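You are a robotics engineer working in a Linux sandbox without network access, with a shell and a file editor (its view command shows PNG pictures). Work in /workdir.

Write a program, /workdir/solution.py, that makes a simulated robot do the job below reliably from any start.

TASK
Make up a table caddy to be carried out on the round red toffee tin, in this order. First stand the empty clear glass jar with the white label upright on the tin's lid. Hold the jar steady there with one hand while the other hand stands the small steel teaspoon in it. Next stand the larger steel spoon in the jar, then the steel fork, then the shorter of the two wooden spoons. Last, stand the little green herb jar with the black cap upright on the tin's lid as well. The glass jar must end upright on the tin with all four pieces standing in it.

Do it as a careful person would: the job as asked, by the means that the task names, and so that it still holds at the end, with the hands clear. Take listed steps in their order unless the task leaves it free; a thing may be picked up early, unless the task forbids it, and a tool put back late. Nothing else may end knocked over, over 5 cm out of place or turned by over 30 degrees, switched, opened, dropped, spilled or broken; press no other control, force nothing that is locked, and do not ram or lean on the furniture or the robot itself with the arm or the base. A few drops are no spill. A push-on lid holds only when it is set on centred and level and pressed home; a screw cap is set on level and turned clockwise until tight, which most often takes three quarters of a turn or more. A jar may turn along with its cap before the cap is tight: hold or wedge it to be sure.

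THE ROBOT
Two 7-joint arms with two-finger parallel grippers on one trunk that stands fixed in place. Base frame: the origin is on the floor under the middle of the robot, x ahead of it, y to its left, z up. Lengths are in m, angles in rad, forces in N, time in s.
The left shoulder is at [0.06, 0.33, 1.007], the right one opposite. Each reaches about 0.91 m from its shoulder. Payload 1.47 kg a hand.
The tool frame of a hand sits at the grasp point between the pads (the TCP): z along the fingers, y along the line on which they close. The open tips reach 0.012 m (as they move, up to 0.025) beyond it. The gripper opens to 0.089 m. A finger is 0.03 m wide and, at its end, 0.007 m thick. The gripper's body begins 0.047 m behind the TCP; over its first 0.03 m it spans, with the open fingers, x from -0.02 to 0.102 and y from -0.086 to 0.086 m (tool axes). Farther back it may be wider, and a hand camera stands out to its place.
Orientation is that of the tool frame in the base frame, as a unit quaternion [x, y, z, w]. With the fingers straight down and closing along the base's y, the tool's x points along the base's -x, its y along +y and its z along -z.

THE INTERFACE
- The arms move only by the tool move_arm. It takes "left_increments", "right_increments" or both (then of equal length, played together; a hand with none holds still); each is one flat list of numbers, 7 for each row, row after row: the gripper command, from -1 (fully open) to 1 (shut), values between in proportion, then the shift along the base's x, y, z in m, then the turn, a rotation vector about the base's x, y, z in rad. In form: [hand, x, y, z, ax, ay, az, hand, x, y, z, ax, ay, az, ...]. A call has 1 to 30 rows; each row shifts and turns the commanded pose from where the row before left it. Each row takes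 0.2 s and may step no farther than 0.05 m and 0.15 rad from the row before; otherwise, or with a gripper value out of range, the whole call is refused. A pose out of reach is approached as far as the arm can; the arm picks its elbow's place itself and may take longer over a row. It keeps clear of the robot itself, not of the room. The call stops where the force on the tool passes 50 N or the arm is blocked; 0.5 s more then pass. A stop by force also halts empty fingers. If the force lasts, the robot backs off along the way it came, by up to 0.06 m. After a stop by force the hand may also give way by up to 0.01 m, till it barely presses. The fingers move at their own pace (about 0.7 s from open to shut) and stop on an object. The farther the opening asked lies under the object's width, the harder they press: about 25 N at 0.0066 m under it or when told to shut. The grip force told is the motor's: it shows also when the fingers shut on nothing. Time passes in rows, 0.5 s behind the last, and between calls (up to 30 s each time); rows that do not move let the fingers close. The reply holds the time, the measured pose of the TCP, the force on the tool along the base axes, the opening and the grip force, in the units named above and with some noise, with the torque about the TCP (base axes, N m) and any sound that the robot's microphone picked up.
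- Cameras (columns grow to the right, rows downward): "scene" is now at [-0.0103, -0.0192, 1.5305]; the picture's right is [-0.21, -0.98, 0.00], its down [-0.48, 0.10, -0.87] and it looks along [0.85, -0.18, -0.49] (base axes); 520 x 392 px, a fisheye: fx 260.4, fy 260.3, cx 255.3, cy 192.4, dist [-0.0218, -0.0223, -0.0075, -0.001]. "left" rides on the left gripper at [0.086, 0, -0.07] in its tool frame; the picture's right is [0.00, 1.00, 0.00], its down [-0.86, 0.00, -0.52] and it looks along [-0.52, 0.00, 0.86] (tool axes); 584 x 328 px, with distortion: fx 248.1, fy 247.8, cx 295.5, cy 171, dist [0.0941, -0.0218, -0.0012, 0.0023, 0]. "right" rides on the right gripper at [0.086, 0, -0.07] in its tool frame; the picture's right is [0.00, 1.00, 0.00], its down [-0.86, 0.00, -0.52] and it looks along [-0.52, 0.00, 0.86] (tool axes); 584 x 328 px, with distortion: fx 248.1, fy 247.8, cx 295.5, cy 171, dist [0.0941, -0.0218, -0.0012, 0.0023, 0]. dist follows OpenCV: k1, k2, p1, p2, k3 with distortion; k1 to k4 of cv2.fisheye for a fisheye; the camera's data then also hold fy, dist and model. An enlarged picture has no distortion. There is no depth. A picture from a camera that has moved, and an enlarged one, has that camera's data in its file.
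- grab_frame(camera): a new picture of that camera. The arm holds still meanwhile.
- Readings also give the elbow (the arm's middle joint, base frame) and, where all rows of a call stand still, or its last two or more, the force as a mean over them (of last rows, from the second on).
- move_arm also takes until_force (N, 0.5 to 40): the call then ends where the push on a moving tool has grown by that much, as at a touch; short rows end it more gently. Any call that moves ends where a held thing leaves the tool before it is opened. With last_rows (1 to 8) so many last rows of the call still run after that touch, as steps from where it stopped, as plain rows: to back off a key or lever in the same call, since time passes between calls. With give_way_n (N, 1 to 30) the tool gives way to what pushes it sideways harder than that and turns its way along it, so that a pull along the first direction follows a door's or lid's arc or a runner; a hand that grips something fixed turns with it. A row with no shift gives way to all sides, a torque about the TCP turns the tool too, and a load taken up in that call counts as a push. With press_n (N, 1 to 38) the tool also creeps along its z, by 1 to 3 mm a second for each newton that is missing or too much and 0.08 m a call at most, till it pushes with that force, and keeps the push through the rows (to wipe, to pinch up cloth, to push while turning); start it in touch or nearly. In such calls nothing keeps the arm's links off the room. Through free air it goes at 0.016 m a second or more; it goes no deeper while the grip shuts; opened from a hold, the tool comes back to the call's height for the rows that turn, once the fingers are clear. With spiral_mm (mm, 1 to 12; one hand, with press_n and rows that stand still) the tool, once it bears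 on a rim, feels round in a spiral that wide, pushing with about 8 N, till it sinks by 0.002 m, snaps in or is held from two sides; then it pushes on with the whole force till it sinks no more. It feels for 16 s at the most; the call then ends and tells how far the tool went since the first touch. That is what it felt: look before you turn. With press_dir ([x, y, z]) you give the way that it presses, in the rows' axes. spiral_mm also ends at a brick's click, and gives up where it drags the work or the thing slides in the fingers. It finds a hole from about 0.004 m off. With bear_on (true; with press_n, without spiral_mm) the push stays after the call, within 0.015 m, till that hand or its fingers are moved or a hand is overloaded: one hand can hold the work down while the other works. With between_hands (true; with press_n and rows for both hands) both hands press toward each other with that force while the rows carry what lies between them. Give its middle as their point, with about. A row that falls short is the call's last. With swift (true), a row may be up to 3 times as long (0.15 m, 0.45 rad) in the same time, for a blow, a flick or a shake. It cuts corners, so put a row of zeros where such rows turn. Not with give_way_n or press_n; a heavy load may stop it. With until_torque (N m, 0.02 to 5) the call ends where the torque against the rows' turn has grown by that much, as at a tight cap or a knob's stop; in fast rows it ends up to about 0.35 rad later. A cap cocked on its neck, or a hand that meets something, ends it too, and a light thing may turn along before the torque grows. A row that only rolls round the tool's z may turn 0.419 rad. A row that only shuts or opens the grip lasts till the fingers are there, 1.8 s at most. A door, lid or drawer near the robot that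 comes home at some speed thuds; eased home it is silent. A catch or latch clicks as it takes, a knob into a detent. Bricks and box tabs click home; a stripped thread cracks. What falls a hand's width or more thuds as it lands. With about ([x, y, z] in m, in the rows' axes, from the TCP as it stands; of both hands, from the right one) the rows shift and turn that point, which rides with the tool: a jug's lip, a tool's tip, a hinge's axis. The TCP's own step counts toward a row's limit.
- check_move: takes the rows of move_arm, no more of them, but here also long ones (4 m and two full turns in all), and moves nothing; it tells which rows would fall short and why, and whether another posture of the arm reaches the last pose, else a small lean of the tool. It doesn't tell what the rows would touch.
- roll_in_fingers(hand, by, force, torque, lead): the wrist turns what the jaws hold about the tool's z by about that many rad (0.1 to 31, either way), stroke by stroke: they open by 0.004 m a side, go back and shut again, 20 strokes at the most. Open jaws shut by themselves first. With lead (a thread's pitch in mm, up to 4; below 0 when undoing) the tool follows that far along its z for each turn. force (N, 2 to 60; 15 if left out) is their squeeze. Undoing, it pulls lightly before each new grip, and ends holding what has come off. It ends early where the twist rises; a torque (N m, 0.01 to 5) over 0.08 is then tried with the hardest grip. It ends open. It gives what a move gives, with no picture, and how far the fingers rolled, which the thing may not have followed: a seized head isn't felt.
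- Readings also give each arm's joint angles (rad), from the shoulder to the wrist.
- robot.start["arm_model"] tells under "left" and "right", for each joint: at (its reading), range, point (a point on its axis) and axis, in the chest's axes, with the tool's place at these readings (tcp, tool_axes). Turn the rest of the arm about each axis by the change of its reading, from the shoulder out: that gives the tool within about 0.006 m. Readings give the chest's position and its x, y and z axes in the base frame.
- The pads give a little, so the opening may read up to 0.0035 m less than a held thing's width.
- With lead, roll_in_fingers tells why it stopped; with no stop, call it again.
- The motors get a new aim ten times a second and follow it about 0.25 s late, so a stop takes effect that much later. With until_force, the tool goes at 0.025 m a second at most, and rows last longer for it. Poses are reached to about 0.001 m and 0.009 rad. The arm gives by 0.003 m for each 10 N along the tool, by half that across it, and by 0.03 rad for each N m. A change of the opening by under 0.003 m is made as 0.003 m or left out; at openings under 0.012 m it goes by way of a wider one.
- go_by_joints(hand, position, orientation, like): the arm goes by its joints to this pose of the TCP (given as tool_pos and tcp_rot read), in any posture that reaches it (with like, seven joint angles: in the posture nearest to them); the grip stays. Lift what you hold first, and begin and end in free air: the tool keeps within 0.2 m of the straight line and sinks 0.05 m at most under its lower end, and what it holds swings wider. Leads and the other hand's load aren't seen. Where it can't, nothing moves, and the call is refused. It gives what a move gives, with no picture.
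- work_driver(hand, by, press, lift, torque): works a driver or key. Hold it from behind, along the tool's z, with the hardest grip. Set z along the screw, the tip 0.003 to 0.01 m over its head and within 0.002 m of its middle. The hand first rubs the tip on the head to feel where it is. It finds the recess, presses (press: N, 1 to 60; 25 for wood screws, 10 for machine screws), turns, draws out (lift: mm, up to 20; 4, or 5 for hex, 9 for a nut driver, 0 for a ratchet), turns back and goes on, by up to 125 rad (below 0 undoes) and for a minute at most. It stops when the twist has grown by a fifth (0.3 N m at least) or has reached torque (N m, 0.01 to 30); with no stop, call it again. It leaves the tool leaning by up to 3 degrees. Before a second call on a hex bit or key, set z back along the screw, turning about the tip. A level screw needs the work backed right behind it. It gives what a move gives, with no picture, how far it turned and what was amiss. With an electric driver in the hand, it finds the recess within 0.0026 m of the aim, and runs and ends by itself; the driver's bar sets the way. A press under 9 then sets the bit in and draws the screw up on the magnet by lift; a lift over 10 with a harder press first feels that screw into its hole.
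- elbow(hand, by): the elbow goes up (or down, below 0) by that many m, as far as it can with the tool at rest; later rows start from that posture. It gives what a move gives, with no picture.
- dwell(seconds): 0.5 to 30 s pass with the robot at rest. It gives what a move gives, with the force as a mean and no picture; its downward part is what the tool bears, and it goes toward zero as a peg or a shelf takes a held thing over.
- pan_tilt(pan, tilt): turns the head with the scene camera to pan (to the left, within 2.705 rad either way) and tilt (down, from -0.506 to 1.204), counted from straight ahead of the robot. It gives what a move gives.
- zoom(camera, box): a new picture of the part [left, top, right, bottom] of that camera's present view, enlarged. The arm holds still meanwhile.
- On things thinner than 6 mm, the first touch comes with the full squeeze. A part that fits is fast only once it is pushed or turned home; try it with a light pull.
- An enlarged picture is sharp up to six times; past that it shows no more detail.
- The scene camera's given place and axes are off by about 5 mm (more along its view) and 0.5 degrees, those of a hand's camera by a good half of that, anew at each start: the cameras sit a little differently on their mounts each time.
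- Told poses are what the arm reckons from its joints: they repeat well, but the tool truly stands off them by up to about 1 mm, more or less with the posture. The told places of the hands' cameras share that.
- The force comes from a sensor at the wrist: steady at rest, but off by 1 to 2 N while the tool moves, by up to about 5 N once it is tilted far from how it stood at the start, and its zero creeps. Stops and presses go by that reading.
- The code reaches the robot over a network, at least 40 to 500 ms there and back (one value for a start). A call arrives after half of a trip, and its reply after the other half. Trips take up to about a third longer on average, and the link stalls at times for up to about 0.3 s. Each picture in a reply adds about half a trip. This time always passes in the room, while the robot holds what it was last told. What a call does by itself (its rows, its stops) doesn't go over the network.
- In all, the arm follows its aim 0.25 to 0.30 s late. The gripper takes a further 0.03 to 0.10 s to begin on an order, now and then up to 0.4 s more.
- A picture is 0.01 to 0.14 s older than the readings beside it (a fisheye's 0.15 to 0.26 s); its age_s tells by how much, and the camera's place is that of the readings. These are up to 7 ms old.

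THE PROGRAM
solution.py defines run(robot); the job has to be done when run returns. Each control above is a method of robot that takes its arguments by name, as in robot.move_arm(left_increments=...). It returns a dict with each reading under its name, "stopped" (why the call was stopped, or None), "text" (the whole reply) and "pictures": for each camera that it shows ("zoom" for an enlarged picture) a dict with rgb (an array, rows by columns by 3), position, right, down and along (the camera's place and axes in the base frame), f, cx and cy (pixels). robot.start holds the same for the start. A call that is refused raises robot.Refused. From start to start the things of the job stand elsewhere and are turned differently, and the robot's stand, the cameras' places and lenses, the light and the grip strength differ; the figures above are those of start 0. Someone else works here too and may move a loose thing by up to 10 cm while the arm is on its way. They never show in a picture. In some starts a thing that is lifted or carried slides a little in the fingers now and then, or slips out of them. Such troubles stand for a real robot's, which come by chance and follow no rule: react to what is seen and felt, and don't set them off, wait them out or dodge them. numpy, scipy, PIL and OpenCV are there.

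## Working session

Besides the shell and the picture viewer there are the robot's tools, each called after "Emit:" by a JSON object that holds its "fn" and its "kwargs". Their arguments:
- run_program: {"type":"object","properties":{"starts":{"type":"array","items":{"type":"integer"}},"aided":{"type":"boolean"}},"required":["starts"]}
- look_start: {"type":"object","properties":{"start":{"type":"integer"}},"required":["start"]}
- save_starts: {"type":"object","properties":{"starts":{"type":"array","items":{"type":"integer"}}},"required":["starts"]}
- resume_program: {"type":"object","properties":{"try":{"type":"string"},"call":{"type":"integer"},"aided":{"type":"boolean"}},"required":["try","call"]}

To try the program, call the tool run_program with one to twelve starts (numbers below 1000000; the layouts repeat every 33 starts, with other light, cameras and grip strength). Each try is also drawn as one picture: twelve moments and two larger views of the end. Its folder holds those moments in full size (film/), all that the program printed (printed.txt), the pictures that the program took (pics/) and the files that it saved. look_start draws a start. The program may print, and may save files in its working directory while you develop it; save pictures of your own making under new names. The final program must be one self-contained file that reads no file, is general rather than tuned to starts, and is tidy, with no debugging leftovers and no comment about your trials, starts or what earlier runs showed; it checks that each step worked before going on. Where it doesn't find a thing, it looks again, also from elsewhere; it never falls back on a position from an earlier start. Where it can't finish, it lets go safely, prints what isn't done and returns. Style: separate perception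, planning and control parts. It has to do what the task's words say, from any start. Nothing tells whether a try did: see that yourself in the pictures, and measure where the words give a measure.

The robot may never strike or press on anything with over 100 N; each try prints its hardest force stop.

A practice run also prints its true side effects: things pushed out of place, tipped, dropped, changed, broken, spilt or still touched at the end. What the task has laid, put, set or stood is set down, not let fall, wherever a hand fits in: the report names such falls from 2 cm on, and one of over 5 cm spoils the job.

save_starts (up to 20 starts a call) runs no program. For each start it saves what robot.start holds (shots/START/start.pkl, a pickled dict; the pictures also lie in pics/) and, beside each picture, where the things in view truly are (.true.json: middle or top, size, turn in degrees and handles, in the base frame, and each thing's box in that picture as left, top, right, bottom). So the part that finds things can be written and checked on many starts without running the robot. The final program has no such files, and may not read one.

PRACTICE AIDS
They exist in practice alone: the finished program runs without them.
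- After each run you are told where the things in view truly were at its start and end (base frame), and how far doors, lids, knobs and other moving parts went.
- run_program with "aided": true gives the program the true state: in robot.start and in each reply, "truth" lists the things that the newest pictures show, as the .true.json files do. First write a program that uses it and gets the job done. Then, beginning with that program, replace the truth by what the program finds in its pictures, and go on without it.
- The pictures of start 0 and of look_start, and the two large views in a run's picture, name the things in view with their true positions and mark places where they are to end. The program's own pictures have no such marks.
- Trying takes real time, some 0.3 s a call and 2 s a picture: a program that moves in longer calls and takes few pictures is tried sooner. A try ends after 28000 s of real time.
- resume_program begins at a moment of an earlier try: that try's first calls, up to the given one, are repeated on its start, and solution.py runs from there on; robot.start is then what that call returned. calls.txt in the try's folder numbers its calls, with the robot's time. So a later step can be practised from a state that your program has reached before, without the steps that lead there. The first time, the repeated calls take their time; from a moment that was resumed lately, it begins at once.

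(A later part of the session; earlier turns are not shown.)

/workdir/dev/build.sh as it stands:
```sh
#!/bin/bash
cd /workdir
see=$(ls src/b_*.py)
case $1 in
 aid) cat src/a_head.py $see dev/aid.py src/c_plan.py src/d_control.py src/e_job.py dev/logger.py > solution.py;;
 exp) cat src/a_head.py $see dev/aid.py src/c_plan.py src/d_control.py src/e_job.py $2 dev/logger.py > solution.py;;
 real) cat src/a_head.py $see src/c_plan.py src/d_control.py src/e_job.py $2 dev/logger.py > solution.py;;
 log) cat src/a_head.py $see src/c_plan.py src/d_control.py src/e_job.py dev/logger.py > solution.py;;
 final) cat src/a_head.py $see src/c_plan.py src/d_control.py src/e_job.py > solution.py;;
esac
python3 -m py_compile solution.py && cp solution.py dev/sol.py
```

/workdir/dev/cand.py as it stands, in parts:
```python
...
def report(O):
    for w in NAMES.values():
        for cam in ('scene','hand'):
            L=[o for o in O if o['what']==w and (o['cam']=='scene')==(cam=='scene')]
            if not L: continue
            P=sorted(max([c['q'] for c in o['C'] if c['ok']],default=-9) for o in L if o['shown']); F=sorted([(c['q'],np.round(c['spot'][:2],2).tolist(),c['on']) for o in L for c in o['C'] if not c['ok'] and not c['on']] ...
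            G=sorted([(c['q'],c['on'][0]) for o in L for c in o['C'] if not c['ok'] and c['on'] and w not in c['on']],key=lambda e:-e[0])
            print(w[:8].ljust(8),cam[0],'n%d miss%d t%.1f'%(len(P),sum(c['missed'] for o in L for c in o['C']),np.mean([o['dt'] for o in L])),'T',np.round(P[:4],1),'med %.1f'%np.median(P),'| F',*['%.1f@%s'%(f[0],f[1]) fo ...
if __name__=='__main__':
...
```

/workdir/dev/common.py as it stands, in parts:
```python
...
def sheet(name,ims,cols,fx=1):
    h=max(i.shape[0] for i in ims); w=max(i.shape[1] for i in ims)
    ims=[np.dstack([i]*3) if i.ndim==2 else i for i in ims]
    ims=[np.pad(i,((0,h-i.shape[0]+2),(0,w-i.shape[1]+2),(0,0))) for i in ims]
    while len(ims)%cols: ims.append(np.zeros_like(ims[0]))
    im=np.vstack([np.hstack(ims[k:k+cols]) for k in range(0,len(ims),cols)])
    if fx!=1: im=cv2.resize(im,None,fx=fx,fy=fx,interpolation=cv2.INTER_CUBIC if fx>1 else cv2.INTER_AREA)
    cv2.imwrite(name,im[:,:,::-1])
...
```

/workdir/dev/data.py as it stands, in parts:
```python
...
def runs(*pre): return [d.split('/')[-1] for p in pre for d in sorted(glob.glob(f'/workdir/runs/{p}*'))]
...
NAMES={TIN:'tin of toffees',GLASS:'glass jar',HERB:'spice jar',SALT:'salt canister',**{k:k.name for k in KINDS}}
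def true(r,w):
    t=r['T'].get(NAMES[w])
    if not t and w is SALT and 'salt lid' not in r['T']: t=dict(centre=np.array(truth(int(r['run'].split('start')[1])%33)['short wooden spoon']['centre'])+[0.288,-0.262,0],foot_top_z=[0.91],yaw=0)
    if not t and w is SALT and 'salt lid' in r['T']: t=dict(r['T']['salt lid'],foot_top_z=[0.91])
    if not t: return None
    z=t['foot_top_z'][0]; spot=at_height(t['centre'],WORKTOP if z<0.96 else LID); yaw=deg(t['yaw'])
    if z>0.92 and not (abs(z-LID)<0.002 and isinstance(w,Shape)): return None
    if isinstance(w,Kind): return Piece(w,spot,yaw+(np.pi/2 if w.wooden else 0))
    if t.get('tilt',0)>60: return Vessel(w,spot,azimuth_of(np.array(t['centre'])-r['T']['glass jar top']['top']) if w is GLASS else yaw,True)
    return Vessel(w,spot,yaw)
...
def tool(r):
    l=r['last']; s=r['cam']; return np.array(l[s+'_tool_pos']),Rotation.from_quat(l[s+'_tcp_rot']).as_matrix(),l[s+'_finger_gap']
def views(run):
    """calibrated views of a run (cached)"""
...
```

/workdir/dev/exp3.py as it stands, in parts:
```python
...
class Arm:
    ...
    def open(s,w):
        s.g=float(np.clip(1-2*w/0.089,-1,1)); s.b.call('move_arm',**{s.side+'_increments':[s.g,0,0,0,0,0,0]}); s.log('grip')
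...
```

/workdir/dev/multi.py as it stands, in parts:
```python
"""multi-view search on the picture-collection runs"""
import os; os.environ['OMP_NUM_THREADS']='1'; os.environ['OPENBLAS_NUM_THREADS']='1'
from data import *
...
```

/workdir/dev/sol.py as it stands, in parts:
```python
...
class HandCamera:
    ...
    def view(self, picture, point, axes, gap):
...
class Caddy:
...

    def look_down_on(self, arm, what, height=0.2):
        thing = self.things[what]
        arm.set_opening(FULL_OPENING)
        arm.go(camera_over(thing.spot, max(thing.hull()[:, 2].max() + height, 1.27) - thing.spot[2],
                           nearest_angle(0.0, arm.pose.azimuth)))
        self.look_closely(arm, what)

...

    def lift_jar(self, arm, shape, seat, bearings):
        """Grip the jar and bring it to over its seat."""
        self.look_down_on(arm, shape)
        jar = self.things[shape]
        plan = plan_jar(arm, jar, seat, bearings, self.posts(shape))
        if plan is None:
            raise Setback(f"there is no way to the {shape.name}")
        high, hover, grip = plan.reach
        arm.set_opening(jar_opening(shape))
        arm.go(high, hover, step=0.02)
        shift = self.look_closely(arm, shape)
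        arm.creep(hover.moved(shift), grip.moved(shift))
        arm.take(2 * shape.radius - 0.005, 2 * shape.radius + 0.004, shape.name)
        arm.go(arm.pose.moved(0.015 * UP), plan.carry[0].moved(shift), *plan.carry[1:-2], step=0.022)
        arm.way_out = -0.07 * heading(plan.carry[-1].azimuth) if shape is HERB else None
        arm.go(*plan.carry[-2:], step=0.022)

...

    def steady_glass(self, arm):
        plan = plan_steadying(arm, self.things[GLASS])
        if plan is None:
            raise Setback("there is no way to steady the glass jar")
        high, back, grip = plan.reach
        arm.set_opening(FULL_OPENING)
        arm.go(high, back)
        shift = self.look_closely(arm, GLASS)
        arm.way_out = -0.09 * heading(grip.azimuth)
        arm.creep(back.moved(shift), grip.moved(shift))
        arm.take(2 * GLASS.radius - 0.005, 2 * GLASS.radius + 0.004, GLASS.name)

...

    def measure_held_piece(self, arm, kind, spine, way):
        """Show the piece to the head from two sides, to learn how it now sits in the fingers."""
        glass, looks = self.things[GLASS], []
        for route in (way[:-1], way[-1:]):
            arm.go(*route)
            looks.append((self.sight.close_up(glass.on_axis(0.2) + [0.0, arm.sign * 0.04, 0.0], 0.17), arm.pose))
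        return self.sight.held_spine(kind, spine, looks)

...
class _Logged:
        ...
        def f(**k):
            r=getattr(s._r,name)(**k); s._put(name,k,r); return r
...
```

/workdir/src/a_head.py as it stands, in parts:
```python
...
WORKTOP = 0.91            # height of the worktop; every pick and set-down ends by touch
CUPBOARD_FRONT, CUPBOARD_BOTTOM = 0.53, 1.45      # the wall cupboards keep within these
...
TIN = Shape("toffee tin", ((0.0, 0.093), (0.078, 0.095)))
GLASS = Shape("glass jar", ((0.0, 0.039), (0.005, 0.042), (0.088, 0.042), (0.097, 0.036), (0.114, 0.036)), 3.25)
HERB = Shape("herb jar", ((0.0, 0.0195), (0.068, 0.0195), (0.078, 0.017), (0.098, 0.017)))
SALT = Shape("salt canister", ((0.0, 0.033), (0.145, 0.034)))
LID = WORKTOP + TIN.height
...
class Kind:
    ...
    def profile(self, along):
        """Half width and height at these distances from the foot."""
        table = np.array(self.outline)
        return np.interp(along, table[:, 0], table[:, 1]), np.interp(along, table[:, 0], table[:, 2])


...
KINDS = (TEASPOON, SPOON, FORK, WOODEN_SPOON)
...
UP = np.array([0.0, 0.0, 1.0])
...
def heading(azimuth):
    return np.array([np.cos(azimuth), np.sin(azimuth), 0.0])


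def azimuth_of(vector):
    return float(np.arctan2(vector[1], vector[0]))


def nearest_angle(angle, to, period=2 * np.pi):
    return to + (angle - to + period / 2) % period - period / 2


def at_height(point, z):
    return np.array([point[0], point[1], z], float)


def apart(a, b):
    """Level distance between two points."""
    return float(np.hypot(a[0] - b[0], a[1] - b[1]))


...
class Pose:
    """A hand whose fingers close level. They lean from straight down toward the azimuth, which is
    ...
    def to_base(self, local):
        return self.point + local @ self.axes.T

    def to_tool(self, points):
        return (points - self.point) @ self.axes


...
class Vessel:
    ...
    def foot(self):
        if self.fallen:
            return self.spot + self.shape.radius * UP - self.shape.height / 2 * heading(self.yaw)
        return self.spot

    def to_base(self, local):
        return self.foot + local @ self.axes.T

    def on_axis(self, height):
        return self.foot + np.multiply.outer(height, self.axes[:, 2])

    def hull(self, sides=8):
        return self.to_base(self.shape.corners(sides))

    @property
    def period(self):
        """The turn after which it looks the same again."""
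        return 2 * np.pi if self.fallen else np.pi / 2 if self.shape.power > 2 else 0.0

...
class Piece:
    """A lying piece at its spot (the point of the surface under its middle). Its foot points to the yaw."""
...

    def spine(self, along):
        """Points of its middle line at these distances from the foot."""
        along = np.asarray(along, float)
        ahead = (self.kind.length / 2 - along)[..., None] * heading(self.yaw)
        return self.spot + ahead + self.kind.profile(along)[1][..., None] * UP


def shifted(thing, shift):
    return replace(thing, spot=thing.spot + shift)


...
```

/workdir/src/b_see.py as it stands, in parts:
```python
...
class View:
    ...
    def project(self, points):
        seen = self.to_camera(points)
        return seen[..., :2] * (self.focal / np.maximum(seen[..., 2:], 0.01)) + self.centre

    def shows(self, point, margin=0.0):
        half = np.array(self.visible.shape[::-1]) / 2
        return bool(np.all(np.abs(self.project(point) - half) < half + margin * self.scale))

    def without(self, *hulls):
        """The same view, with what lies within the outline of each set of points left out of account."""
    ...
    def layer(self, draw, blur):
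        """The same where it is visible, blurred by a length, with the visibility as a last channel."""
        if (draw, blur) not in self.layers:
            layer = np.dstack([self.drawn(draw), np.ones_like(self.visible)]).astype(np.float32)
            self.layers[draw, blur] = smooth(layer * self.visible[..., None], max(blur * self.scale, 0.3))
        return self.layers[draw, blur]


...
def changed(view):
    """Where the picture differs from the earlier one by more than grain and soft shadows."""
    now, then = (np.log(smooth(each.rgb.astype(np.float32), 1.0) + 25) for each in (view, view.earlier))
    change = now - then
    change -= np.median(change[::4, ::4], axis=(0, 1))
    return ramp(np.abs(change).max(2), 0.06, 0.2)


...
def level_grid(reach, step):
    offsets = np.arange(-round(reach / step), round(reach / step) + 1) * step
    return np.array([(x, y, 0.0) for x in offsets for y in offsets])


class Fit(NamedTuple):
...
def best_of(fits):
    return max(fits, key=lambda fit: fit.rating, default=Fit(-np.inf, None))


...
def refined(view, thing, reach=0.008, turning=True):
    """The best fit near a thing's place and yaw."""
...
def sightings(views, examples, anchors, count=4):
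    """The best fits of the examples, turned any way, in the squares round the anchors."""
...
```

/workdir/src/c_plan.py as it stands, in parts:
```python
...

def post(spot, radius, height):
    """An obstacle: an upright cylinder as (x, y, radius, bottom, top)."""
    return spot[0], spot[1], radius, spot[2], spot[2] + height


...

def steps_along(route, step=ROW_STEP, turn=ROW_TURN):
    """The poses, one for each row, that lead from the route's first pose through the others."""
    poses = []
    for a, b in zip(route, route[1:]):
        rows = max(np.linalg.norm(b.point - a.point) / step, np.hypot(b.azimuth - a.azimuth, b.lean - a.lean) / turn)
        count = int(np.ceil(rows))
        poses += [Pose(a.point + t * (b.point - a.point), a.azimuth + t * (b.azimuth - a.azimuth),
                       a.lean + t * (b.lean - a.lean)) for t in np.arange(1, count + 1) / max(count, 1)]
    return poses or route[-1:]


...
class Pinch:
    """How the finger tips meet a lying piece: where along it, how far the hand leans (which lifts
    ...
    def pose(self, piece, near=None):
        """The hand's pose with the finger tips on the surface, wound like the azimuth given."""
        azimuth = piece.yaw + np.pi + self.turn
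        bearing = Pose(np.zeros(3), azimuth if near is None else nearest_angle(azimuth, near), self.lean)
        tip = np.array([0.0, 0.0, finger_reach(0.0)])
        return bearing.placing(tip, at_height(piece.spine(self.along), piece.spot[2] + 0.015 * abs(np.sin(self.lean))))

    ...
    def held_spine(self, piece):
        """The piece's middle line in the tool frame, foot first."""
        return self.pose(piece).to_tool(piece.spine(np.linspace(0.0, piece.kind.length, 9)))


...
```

View /workdir/dev/v.png

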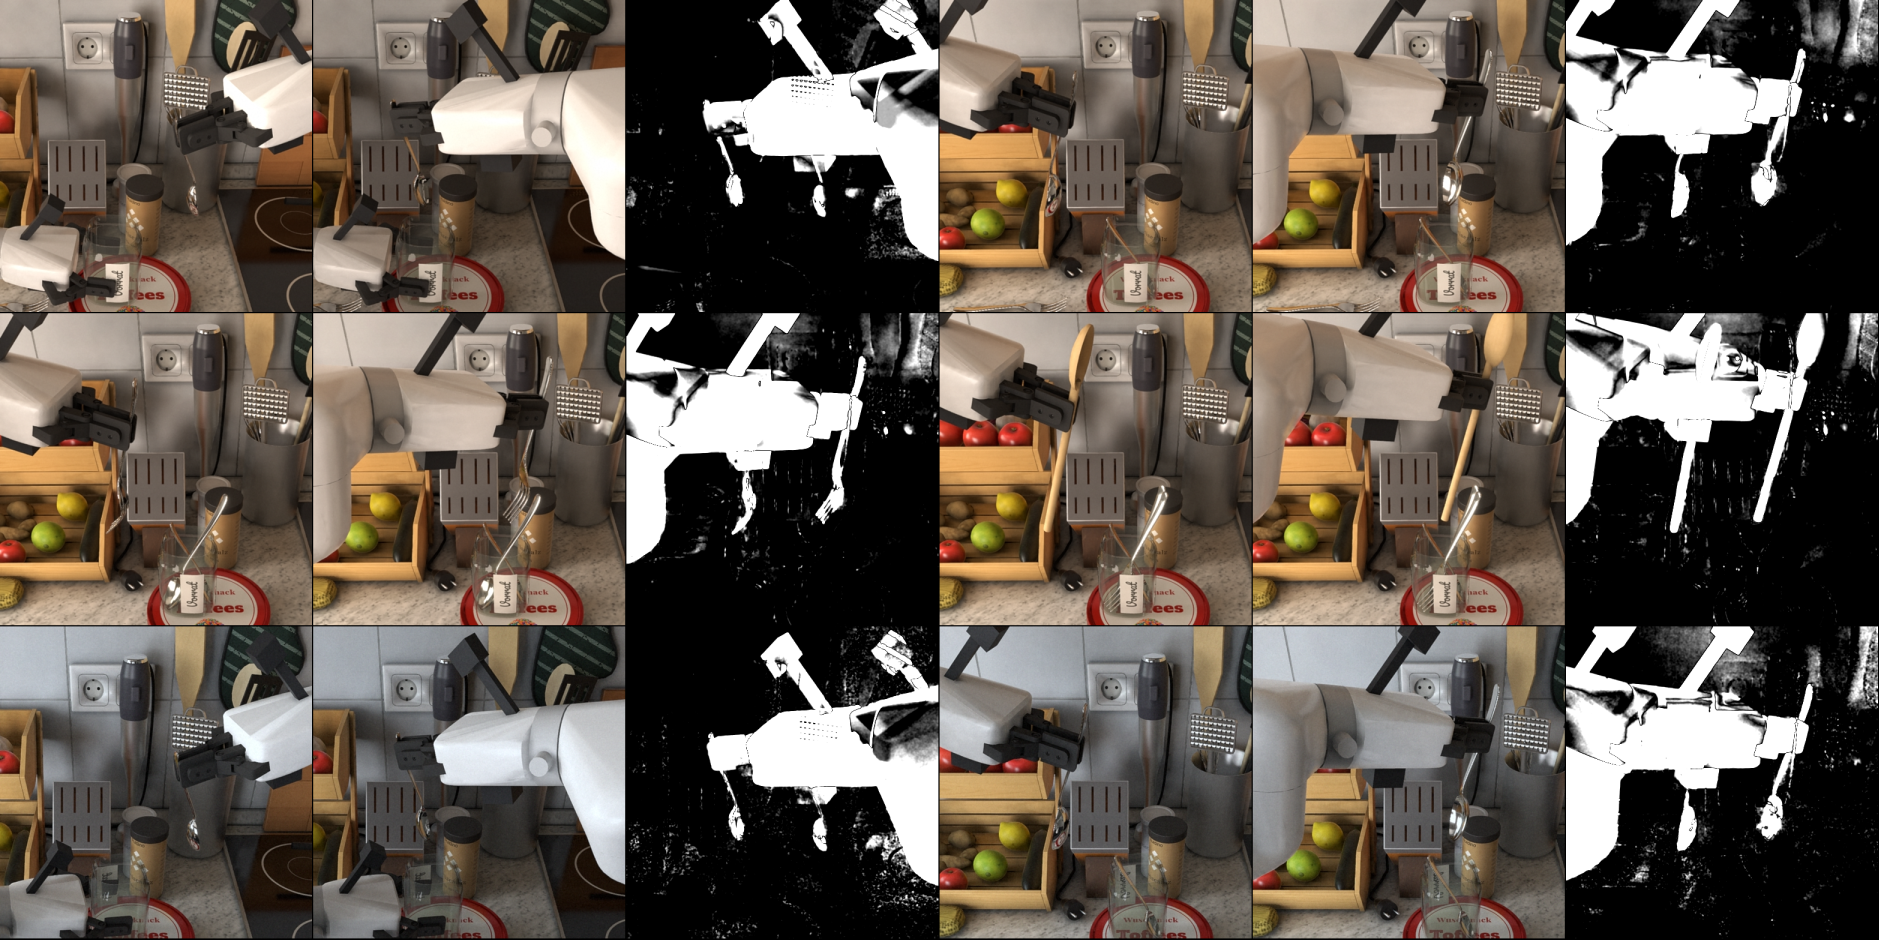

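```bash
cd /workdir; python3 - <<'E'
s=open('src/a_head.py').read()
s=s.replace('''    def spine(self, along):
        """Points of its middle line at these distances from the foot."""''','''    def hull(self, sides=8):
        along = np.linspace(0.0, self.kind.length, sides)
        aside = np.outer(self.kind.profile(along)[0], heading(self.yaw + np.pi / 2))
        return np.concatenate([self.spine(along) + side * aside for side in (-1, 1)])

    def spine(self, along):
        """Points of its middle line at these distances from the foot."""''')
s+='''

def stands_on(thing, tin):
    """Whether a vessel is upright and wholly on the tin's lid."""
    return (not thing.fallen and thing.spot[2] == LID
            and apart(thing.spot, tin.spot) + thing.shape.radius < TIN.radius + 0.003)


def post(spot, radius, height):
    """An obstacle: an upright cylinder as (x, y, radius, bottom, top)."""
    return spot[0], spot[1], radius, spot[2], spot[2] + height


def posts_of(thing):
    if isinstance(thing, Piece):
        along = np.linspace(0.004, thing.kind.length - 0.004, 24)
        return [post(at_height(point, thing.spot[2]), max(half, 0.005), height + 0.004)
                for point, half, height in zip(thing.spine(along), *thing.kind.profile(along))]
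    shape = thing.shape
    if thing.fallen:
        return [post(at_height(point, thing.spot[2]), shape.radius, 2 * shape.radius)
                for point in thing.on_axis(shape.height * np.array([0.2, 0.5, 0.8]))]
    return [post(thing.spot, shape.reach, shape.height)]


def room_round(points, posts):
    """The least distance from the points to the obstacles and the cupboards overhead."""
    points = np.reshape(points, (-1, 3))
    room = np.maximum(CUPBOARD_FRONT - points[:, 0], CUPBOARD_BOTTOM - points[:, 2]).min()
    if len(posts):
        x, y, radius, bottom, top = np.array(posts).T
        out = np.hypot(points[:, :1] - x, points[:, 1:2] - y) - radius
        over = np.maximum(points[:, 2:] - top, bottom - points[:, 2:])
        distance = np.hypot(np.maximum(out, 0), np.maximum(over, 0)) + np.minimum(np.maximum(out, over), 0)
        room = min(room, distance.min())
    return float(room)
'''
open('src/a_head.py','w').write(s)
s=open('src/c_plan.py').read()
a,b=s.index('def post(spot'),s.index('def steps_along')
open('src/c_plan.py','w').write(s[:a]+s[b:])
E
cat >> src/b_see.py <<'E'


def squares(xs, ys):
    return [np.array([x, y, WORKTOP]) for x in xs for y in ys]


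FRONT = squares((0.38, 0.5, 0.62), np.arange(-0.36, 0.4, 0.12))
ANYWHERE = squares((0.38, 0.5, 0.62, 0.74), np.arange(-0.48, 0.5, 0.12))
LEAST_RATING = {TIN: 4.0, SALT: 4.2, HERB: 5.5, GLASS: 3.0, **dict.fromkeys(KINDS, 4.5)}


def inner_points(thing):
    if isinstance(thing, Piece):
        return thing.spine(np.linspace(0.05, 0.95, 30) * thing.kind.length)
    return thing.on_axis(np.linspace(0.1, 0.9, 5) * thing.shape.height)


def clashes(thing, others):
    """Whether a thing would have to be where another one is."""
    return any(np.mean([room_round(point, posts) < 0.002 for point in inner_points(thing)]) > 0.15
               for posts in map(posts_of, others))


def hulls(things):
    """The outlines of the things; a lying piece in short lengths, since it is not convex."""
    return [part for thing in things for part in
            (thing.hull(24).reshape(2, 6, 4, 3).swapaxes(0, 1).reshape(6, 8, 3) if isinstance(thing, Piece) else [thing.hull(24)])]


def search(views, example, anchors, others):
    """The best fit of a thing on the worktop, apart from the others."""
    fits = sightings([view.without(*hulls(others)) for view in views], [example], anchors)
    return best_of(fit for fit in fits if not clashes(fit.thing, others))


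def search_lid(views, example, tin, others):
    """The best fit of a thing on the tin's lid."""
    on_lid = [thing for thing in others if thing.spot[2] == LID]
    fits = sightings([view.without(*hulls(on_lid)) for view in views], [example], [at_height(tin.spot, LID)])
    return best_of(fit for fit in fits if not clashes(fit.thing, on_lid))


def find_pieces(views, kinds, anchors, others):
    """The clearest piece is taken first and left out of the pictures, so that no piece passes for two."""
    def look_for(kind):
        return search(views, Piece(kind, np.zeros(3), 0.0), anchors, [*others, *found.values()])

    found = {}
    fits = {kind: look_for(kind) for kind in kinds}
    while fits:
        kind = max(fits, key=lambda kind: fits[kind].rating)
        rating, piece = fits.pop(kind)
        if rating < LEAST_RATING[kind]:
            break
        if any(room_round(inner_points(piece), posts_of(other)) < 0.002 for other in found.values()) and clashes(piece, found.values()):
            fits[kind] = look_for(kind)
        else:
            found[kind] = piece
    return found


# ======================================================================================
# Perception: a piece in the fingers or in the jar
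# ======================================================================================


def change_ratings(view, kind, spines):
    """How well what has changed in the picture matches a piece, for each of some middle lines (foot first)."""
    def level(points):
        pixels = view.project(points)
        return cv2.remap(view.layer(changed, 0.001)[..., 0], pixels[..., 0], pixels[..., 1], cv2.INTER_LINEAR).mean(1)

    shares = np.linspace(0.03, 0.97, 24)
    knots = np.linspace(0.0, 1.0, spines.shape[1])
    line = np.array([np.interp(shares, knots, row) for row in np.eye(len(knots))]).T @ spines
    upward = (spines[:, -1:] - spines[:, :1]) / kind.length
    aside = np.cross(upward, line - view.place)
    aside *= (kind.profile(shares * kind.length)[0][:, None] + 0.007) / np.linalg.norm(aside, axis=2, keepdims=True)
    end = upward * np.array([0.003, 0.006, 0.009, 0.012])[:, None]
    return (level(line) - (level(line + aside) + level(line - aside)) / 2
            + 0.3 * (level(spines[:, :1] + end) - level(spines[:, :1] - end)))


def fit_held(view, poses, kind, spine):
    """A piece's middle line in the tool frame, from a picture's change between two poses of the hand.
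    It may have slid along itself, and swung about the pinch in the jaws' plane and across it."""
    pinch = np.array([np.interp(0.0, spine[:, 0], part) for part in spine.T])
    upward = (spine[-1] - spine[0]) / kind.length
    best = np.zeros(3)
    for reach, counts in (((0.036, 1.5, 0.36), (13, 61, 15)), ((0.006, 0.06, 0.06), (9, 9, 9))):
        tries = best + np.array(list(product(*(np.linspace(-far, far, count) for far, count in zip(reach, counts)))))
        turns = Rotation.from_euler("zy", tries[:, :0:-1]).as_matrix()
        spines = pinch + (spine - pinch + tries[:, :1, None] * upward) @ turns.swapaxes(1, 2)
        table = np.mean([change_ratings(view, kind, pose.to_base(spines)) for pose in poses], axis=0)
        choice = np.argmax(table - np.abs(tries) @ [1.0, 0.05, 0.1])
        best = tries[choice]
    return Fit(float(table[choice]), spines[choice])


def newly_in_jar(view, kind, glass):
    """How much the picture's change looks like a piece that leans from the jar's floor out of its mouth."""
    offsets = level_grid(0.03, 0.006)
    offsets = offsets[np.linalg.norm(offsets, axis=1) < 0.034]
    feet, mouths = (np.array(ends) for ends in zip(*product(glass.on_axis(0.005) + offsets, glass.on_axis(GLASS.height) + offsets)))
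    upward = (mouths - feet) / np.linalg.norm(mouths - feet, axis=1, keepdims=True)
    return float(change_ratings(view, kind, np.stack([feet, feet + kind.length * upward], 1)).max())
E
dev/build.sh aid; cd dev; cat > held.py <<'E'
from data import *
import time
ims=[]
def tpose(r,side):
    l=r['last']; A=Rotation.from_quat(l[side+'_tcp_rot']).as_matrix(); az=np.arctan2(A[0,1],-A[1,1]); return Pose(np.array(l[side+'_tool_pos']),az,np.arctan2(A[:,2]@heading(az),-A[2,2]))
for run in runs(*sys.argv[1:]):
    R=[(r,v) for r,v in views(run) if 'measure_held_piece' in r['fn']]
    for (a,va),(b,vb) in zip(R,R[1:]):
        if a['box']!=b['box'] or b['n']!=a['n']+2: continue
        k=next((k for k in KINDS if b['T'][k.name]['foot_top_z'][0]>1.05),None)
        if k is None: continue
        side=min(('left','right'),key=lambda s:abs(b['last'][s+'_finger_gap']-0.008)); P=[tpose(a,side),tpose(b,side)]; vb.earlier=va
        t=b['T'][k.name]; c=P[1].to_tool(np.array(t['centre'])); g=min(k.grips,key=lambda g:abs(k.length/2-g-c[0])); sp=Pinch(g).held_spine(Piece(k,np.zeros(3),0))
        t0=time.time(); q,s=fit_held(vb,P,k,sp)
        print(run[9:],b['n'],k.name[:5],'q%.2f'%q,'gap%.1f'%(1e3*b['last'][side+'_finger_gap']),'centre',(1e3*(c-sp[4])).round(0),'fit',(1e3*(s[4]-sp[4])).round(0),'foot',(1e3*(s[0]-sp[0])).round(0),'foot z err %.0f'%(1e3*(P[1].to_base(s[0])[2]-t['foot_top_z'][0])),'%.1fs'%(time.time()-t0))
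        im=np.dstack([(120*changed(vb)).astype(np.uint8)]*3)
        for p in P:
            for line,col in ((sp,(255,0,0)),(s,(0,255,0))): cv2.polylines(im,[np.round(vb.project(p.to_base(line))).astype(np.int32)],False,col,2)
        ims.append(im[60:440,100:480])
sheet('/workdir/dev/v.png',ims,7,fx=0.6)
E
python3 held.py 010 007
```

```text
19 92 teasp q0.75 gap9.2 centre [0. 1. 2.] fit [-0. -1.  1.] foot [-0. -3.  2.] foot z err 3 0.2s
19 114 spoon q0.75 gap11.2 centre [2. 1. 4.] fit [ 3. -0. -0.] foot [ 3. -0. -2.] foot z err 6 0.2s
19 133 fork q0.84 gap10.4 centre [0. 1. 2.] fit [-5.  0.  1.] foot [-5.  0.  5.] foot z err -1 0.2s
19 151 short q0.99 gap9.2 centre [-1. -0. -0.] fit [-6. -1.  0.] foot [-6. -2.  0.] foot z err -3 0.2s
3 53 teasp q0.80 gap8.7 centre [-0.  0.  2.] fit [-2.  1.  1.] foot [-2.  2.  2.] foot z err 2 0.2s
3 75 spoon q0.77 gap11.8 centre [-1.  1.  4.] fit [ 0.  0. -0.] foot [ 0.  1. -1.] foot z err 5 0.2s
3 93 fork q0.88 gap10.3 centre [ 0. -0.  2.] fit [-6. -1.  2.] foot [-6. -2.  7.] foot z err -3 0.2s
3 111 short q1.04 gap9.1 centre [-1.  1.  1.] fit [-7. -1.  1.] foot [-7. -3.  3.] foot z err -5 0.2s
```

```bash
cd /workdir/dev; cat > close.py <<'E'
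import os; os.environ['OMP_NUM_THREADS']='1'
from data import *
rng=np.random.default_rng(1); rows={}
for run in runs(*sys.argv[1:]):
    V=views(run); L=[]
    for i,(r,v) in enumerate(V):
        if r['cam']=='scene':
            t=true(r,GLASS)
            if t is not None and t.spot[2]==LID and v.shows(t.spot,-0.05) and ('survey' in r['fn']) and r['n']%2: L.append(('head/lid',r,v,GLASS,False))
            continue
        tp,A,gap=tool(r)
        if run.startswith('011'):
            if i in(2,7,9): L.append(('tin%d'%i,r,v,TIN,False))
            if i==5: L.append(('top',r,v,GLASS,True))
            if i==6: L.append(('hover',r,v,GLASS,False))
            if i==7: L.append(('top',r,v,HERB,False))
        else:
            w=min((GLASS,HERB),key=lambda w:apart(r['T'][NAMES[w]]['centre'],tp))
            if 'steady_glass' in r['fn']: L.append(('steady',r,v,GLASS,False))
            elif 'look_down_on' in r['fn'] and true(r,GLASS).spot[2]==LID and w is GLASS: L.append(('toplid',r,v,w,True))
            elif 'lift_jar' in r['fn'] and 'look_down_on' not in r['fn']: L.append(('hover',r,v,w,False))
        if gap<0.04:
            ks=[k for k in KINDS if true(r,k) is not None]; k=min(ks,key=lambda k:apart(true(r,k).spine(k.grips[0]),tp)); L.append(('hover',r,v,k,True))
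    for tag,r,v,w,turn in L:
        t=true(r,w)
        if t is None: continue
        g=replace(t,spot=t.spot+rng.normal(0,0.004,3)*[1,1,0],yaw=t.yaw+(rng.normal(0,0.03) if turn else 0))
        others=[true(r,o) for o in (TIN,HERB,SALT) if o is not w and true(r,o) is not None and (t.spot[2]!=LID) and isinstance(w,Kind)]
        u=v.without(*hulls(others)); q,f=refined(u,g,0.02,turn)
        d=(f.spine(w.grips[0])-t.spine(w.grips[0]) if isinstance(w,Kind) else f.spot-t.spot)
        az=t.yaw if isinstance(w,Kind) else 0 if r['cam']=='scene' else azimuth_of(np.cross(tool(r)[1][:,1],-UP))
        far=max(refined(u,shifted(t,0.06*heading(a)),0.02,turn).rating for a in az+np.arange(4)*np.pi/2)
        rows.setdefault((w.name,tag),[]).append((q,far,1e3*d@heading(az),1e3*d@heading(az+np.pi/2),np.degrees(nearest_angle(f.yaw-t.yaw,0,w is GLASS and np.pi/2 or 7)),run[9:],r['n']))
for k,L in rows.items():
    A=np.array([l[:5] for l in L]); print(k,len(L),'q',np.sort(A[:,0])[:3].round(1),'med %.1f'%np.median(A[:,0]),'away',np.sort(A[:,1])[-2:].round(1),'along %.1f..%.1f'%(A[:,2].min(),A[:,2].max()),'lat %.1f..%.1f'%(A[:,3].min(),A[:,3].max()),'yaw %.1f'%abs(A[:,4]).max(),L[A[:,0].argmin()][5:])
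E
time python3 close.py 011 010 007_start4
```

```text
('toffee tin', 'tin2') 12 q [12.4 12.6 12.6] med 12.8 away [-3.4 -3.1] along -0.3..2.3 lat -1.2..1.8 yaw 0.0 ('53', 8)
('glass jar', 'top') 12 q [4.5 5.6 6.6] med 8.0 away [-0.9 -0.6] along -1.3..1.9 lat -1.2..1.6 yaw 2.3 ('53', 12)
('glass jar', 'hover') 16 q [1.7 2.3 2.9] med 4.2 away [0.2 0.4] along -9.3..1.1 lat -3.9..1.1 yaw 0.0 ('19', 13)
('toffee tin', 'tin7') 12 q [8.  8.9 9.1] med 9.9 away [-1.4 -1.1] along -1.0..1.6 lat -0.4..3.1 yaw 0.0 ('48', 17)
('herb jar', 'top') 12 q [4.4 5.1 5.6] med 6.0 away [0.2 0.3] along 0.7..9.6 lat -1.5..1.1 yaw 0.0 ('62', 17)
('teaspoon', 'hover') 27 q [2.  4.8 5. ] med 7.2 away [4.2 4.6] along -4.8..1.1 lat -3.9..2.4 yaw 3.3 ('53', 20)
('toffee tin', 'tin9') 12 q [5.3 6.2 6.6] med 7.3 away [0.4 0.6] along -1.2..2.9 lat -2.9..0.6 yaw 0.0 ('65', 23)
('spoon', 'hover') 9 q [ 7.6 11.6 12.1] med 12.5 away [5.8 6. ] along -2.4..-0.4 lat -2.3..1.1 yaw 0.8 ('48', 25)
('fork', 'hover') 12 q [5.2 5.5 5.5] med 5.7 away [2.3 4. ] along -2.8..1.3 lat -0.9..2.2 yaw 1.4 ('4', 183)
('short wooden spoon', 'hover') 5 q [2.9 6.2 6.7] med 6.7 away [2.4 2.6] along -3.5..-1.7 lat -2.5..-0.4 yaw 0.2 ('19', 144)
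('glass jar', 'toplid') 5 q [5.9 6.5 6.7] med 6.7 away [-1. -1.] along 1.1..1.7 lat -0.0..1.2 yaw 2.9 ('3', 22)
('glass jar', 'head/lid') 10 q [0.2 0.2 0.4] med 1.0 away [-1.1 -0.8] along -0.3..2.2 lat -2.9..1.1 yaw 0.0 ('19', 25)
('glass jar', 'steady') 5 q [2.6 2.9 3.3] med 3.3 away [-1.4 -1.2] along 2.6..6.5 lat -0.3..2.0 yaw 0.0 ('3', 39)
('herb jar', 'hover') 2 q [5.5 6. ] med 5.7 away [0.5 0.5] along -1.3..-1.0 lat -0.1..0.6 yaw 0.0 ('3', 125)
real	0m31.291s
user	0m30.930s
sys	0m0.728s
```

```bash
cd /workdir/dev; cat fake.py; cat > /tmp/t3.py <<'E'
from data import *
for run in runs('010','007_start4'):
    V=views(run); S=[(r,v) for r,v in V if 'survey' in r['fn'] and r['box']==V[0][0]['box']]
    for r,v in V:
        if 'check' in r['fn']:
            t=true(r,TIN); q,f=refined(v,t,0.02); print(run,r['n'],'tin check %.1f'%q,(1e3*(f.spot-t.spot)).round(1),'away %.1f'%max(refined(v,shifted(t,0.04*heading(a)),0.02).rating for a in range(6)))
    for (a,va),(b,vb) in zip(S,S[1:]):
        g=true(b,GLASS)
        if g is None or g.spot[2]!=LID or true(a,GLASS).spot[2]!=LID: continue
        inj=lambda r:[k for k in KINDS if k.name in r['T'] and 0.98<r['T'][k.name]['foot_top_z'][0]<1.03]
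        vb.earlier=va; vb.drawings={}; vb.layers={}; k=KINDS[min(len(inj(a)),3)]
        print(run,b['n'],k.name,len(inj(b))-len(inj(a)),'%.2f'%newly_in_jar(vb,k,g))
E
python3 - < /tmp/t3.py
```

```text
"""kinematic stand-in for the robot: checks planning on all layouts offline"""
import sys,time
from common import *
import sol
from sol import *
class Fake:
    class Refused(Exception): pass
    def __init__(s,n):
        s.start=start(n); s.T=truth(n)
        salt=np.array(s.T['short wooden spoon']['centre'])-[0.39,0.2,0.916]; s.off=salt
        s.T['salt canister']={'name':'salt canister','centre':(np.array([0.678,-0.062,0.981])+salt).tolist(),'yaw':0,'foot_top_z':[0.91,1.05]}
        s.start['truth']=list(s.T.values())
def setup(n):
    F=Fake(n); c=Caddy(F); S=c.sight
    for a in (c.left,c.right): a.pose=a.rest; c.link.readings[a.side+'_joint angles']=a.rest_joints
    c.things={w:S.get(w) for w in (TIN,SALT,*STEPS)}; return F,c,S
def at(c,a,pose):
    q=a.chain.follow(a.rest_joints,[a.rest,pose]); a.pose=pose; c.link.readings[a.side+'_joint angles']=q
D=np.degrees
def plans(n):
    F,c,S=setup(n); T=c.things; out=[]; R=c.right
    o=F.off; pot=[post(np.array([0.85,-0.175,0.91])+o,0.058,0.18),post(np.array([0.745,-0.047,0.91])+o,0.04,0.128)]+[post(np.array([0.81,-0.146,0.91])+o+t*heading(deg(-114)),0.008,0.3) for t in np.linspace(-0.034,0.034,7)]
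    seat=glass_seat(T[TIN]); t0=time.time(); at(c,R,camera_over(T[GLASS].spot,0.36))
    p=plan_jar(R,T[GLASS],seat,deg([0,12,24,85,100]),c.posts(GLASS))
    if p: g=p.reach[-1]; out.append('gl %.0f>%.0f l%.0f h%.0f r%.0f pot%.0f v%d'%(D(g.azimuth),D(p.carry[-1].azimuth),D(g.lean),(g.point[2]-0.91)*1e3,1e3*route_room(p.reach,FULL_OPENING,c.posts(GLASS)),1e3*route_room(p.reach+p.carry,FULL_OPENING,pot),len(p.carry)))
    else: out.append('glass NONE')
    T[GLASS]=Vessel(GLASS,seat,p.carry[-1].azimuth if p else 0); at(c,R,R.rest)
    if not plan_steadying(c.left,T[GLASS]): out.append('NOHOLD')
    for k in KINDS:
        pc=T[k]; a=c.arm_for(pc)[0]; p=plan_piece(a,pc,T[GLASS],c.posts(k),0.005); txt=k.name[:2]
        if p is None:
            sl=plan_slide(a,pc,c.posts(k),S.is_free)
            if sl:
                sh=sl.carry[0].point-sl.reach[-1].point; pc=T[k]=shifted(pc,sh); txt+='>%.0f,%.0f'%(sh[0]*1e3,sh[1]*1e3); p=plan_piece(a,pc,T[GLASS],c.posts(k),0.001)
            else: txt+=' NOSLIDE'
        out.append(txt+(' NONE' if p is None else '%s%s m%.0f'%('',' L' if p.pinch.lean else '',p.merit*1e3+12)))
        del T[k]; c.done.append(k)
    at(c,R,camera_over(T[HERB].spot,0.36)); seat=herb_seat(T[TIN],T[GLASS],-1)
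    p=plan_jar(R,T[HERB],seat,azimuth_of(T[GLASS].spot-seat)+deg([0,15,-15]),c.posts(HERB))
    out.append('he '+('NONE' if p is None else '%.0f>%.0f l%.0f h%.0f m%.0f'%(D(p.reach[-1].azimuth),D(p.carry[-1].azimuth),D(p.carry[-1].lean),(p.reach[-1].point[2]-0.91)*1e3,p.merit*1e3)))
    print(n,'|'.join(out),'%.0fs'%(time.time()-t0))
if __name__=='__main__':
    for n in (map(int,sys.argv[1:]) if sys.argv[1:] else range(33)): plans(n)
010_start11 17 tin check 2.4 [ 0.4 -1.   0. ] away 1.8
010_start11 35 teaspoon 0 0.00
010_start11 54 teaspoon 0 0.09
010_start11 56 teaspoon 0 0.00
010_start11 58 teaspoon 0 0.00
010_start11 60 teaspoon 0 0.00
010_start11 62 teaspoon 0 0.00
010_start11 64 teaspoon 0 0.00
010_start11 66 teaspoon 0 0.00
010_start11 68 teaspoon 0 0.00
010_start19 18 tin check -1.6 [ 0.4 -1.6  0. ] away -1.7
010_start19 37 tin check -1.0 [ 1.4 -1.6  0. ] away -1.2
010_start19 170 tin check 4.6 [ 1.  -0.6  0. ] away 3.0
010_start19 44 teaspoon 0 0.01
010_start19 55 teaspoon 0 0.00
010_start19 75 teaspoon 0 0.26
010_start19 102 teaspoon 1 0.66
010_start19 121 spoon 1 0.62
010_start19 139 fork 1 0.76
010_start19 158 short wooden spoon 1 0.69
010_start19 176 short wooden spoon 0 0.25
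010_start3 17 tin check 6.0 [ 0.6 -0.4  0. ] away 4.5
010_start3 130 tin check 4.1 [-1. -1.  0.] away 2.7
010_start3 36 teaspoon 0 0.05
010_start3 63 teaspoon 1 0.64
010_start3 81 spoon 1 0.79
010_start3 99 fork 1 0.88
010_start3 118 short wooden spoon 1 0.77
010_start3 136 short wooden spoon 0 0.12
```

```bash
cd /workdir/dev; cat > /tmp/t4.py <<'E'
from data import *
ims=[v.rgb for run in runs('010') for r,v in views(run) if 'check' in r['fn']]
sheet('/workdir/dev/v.png',ims,6,fx=0.5)
E
python3 - < /tmp/t4.py && echo ok
```

```text
ok
```

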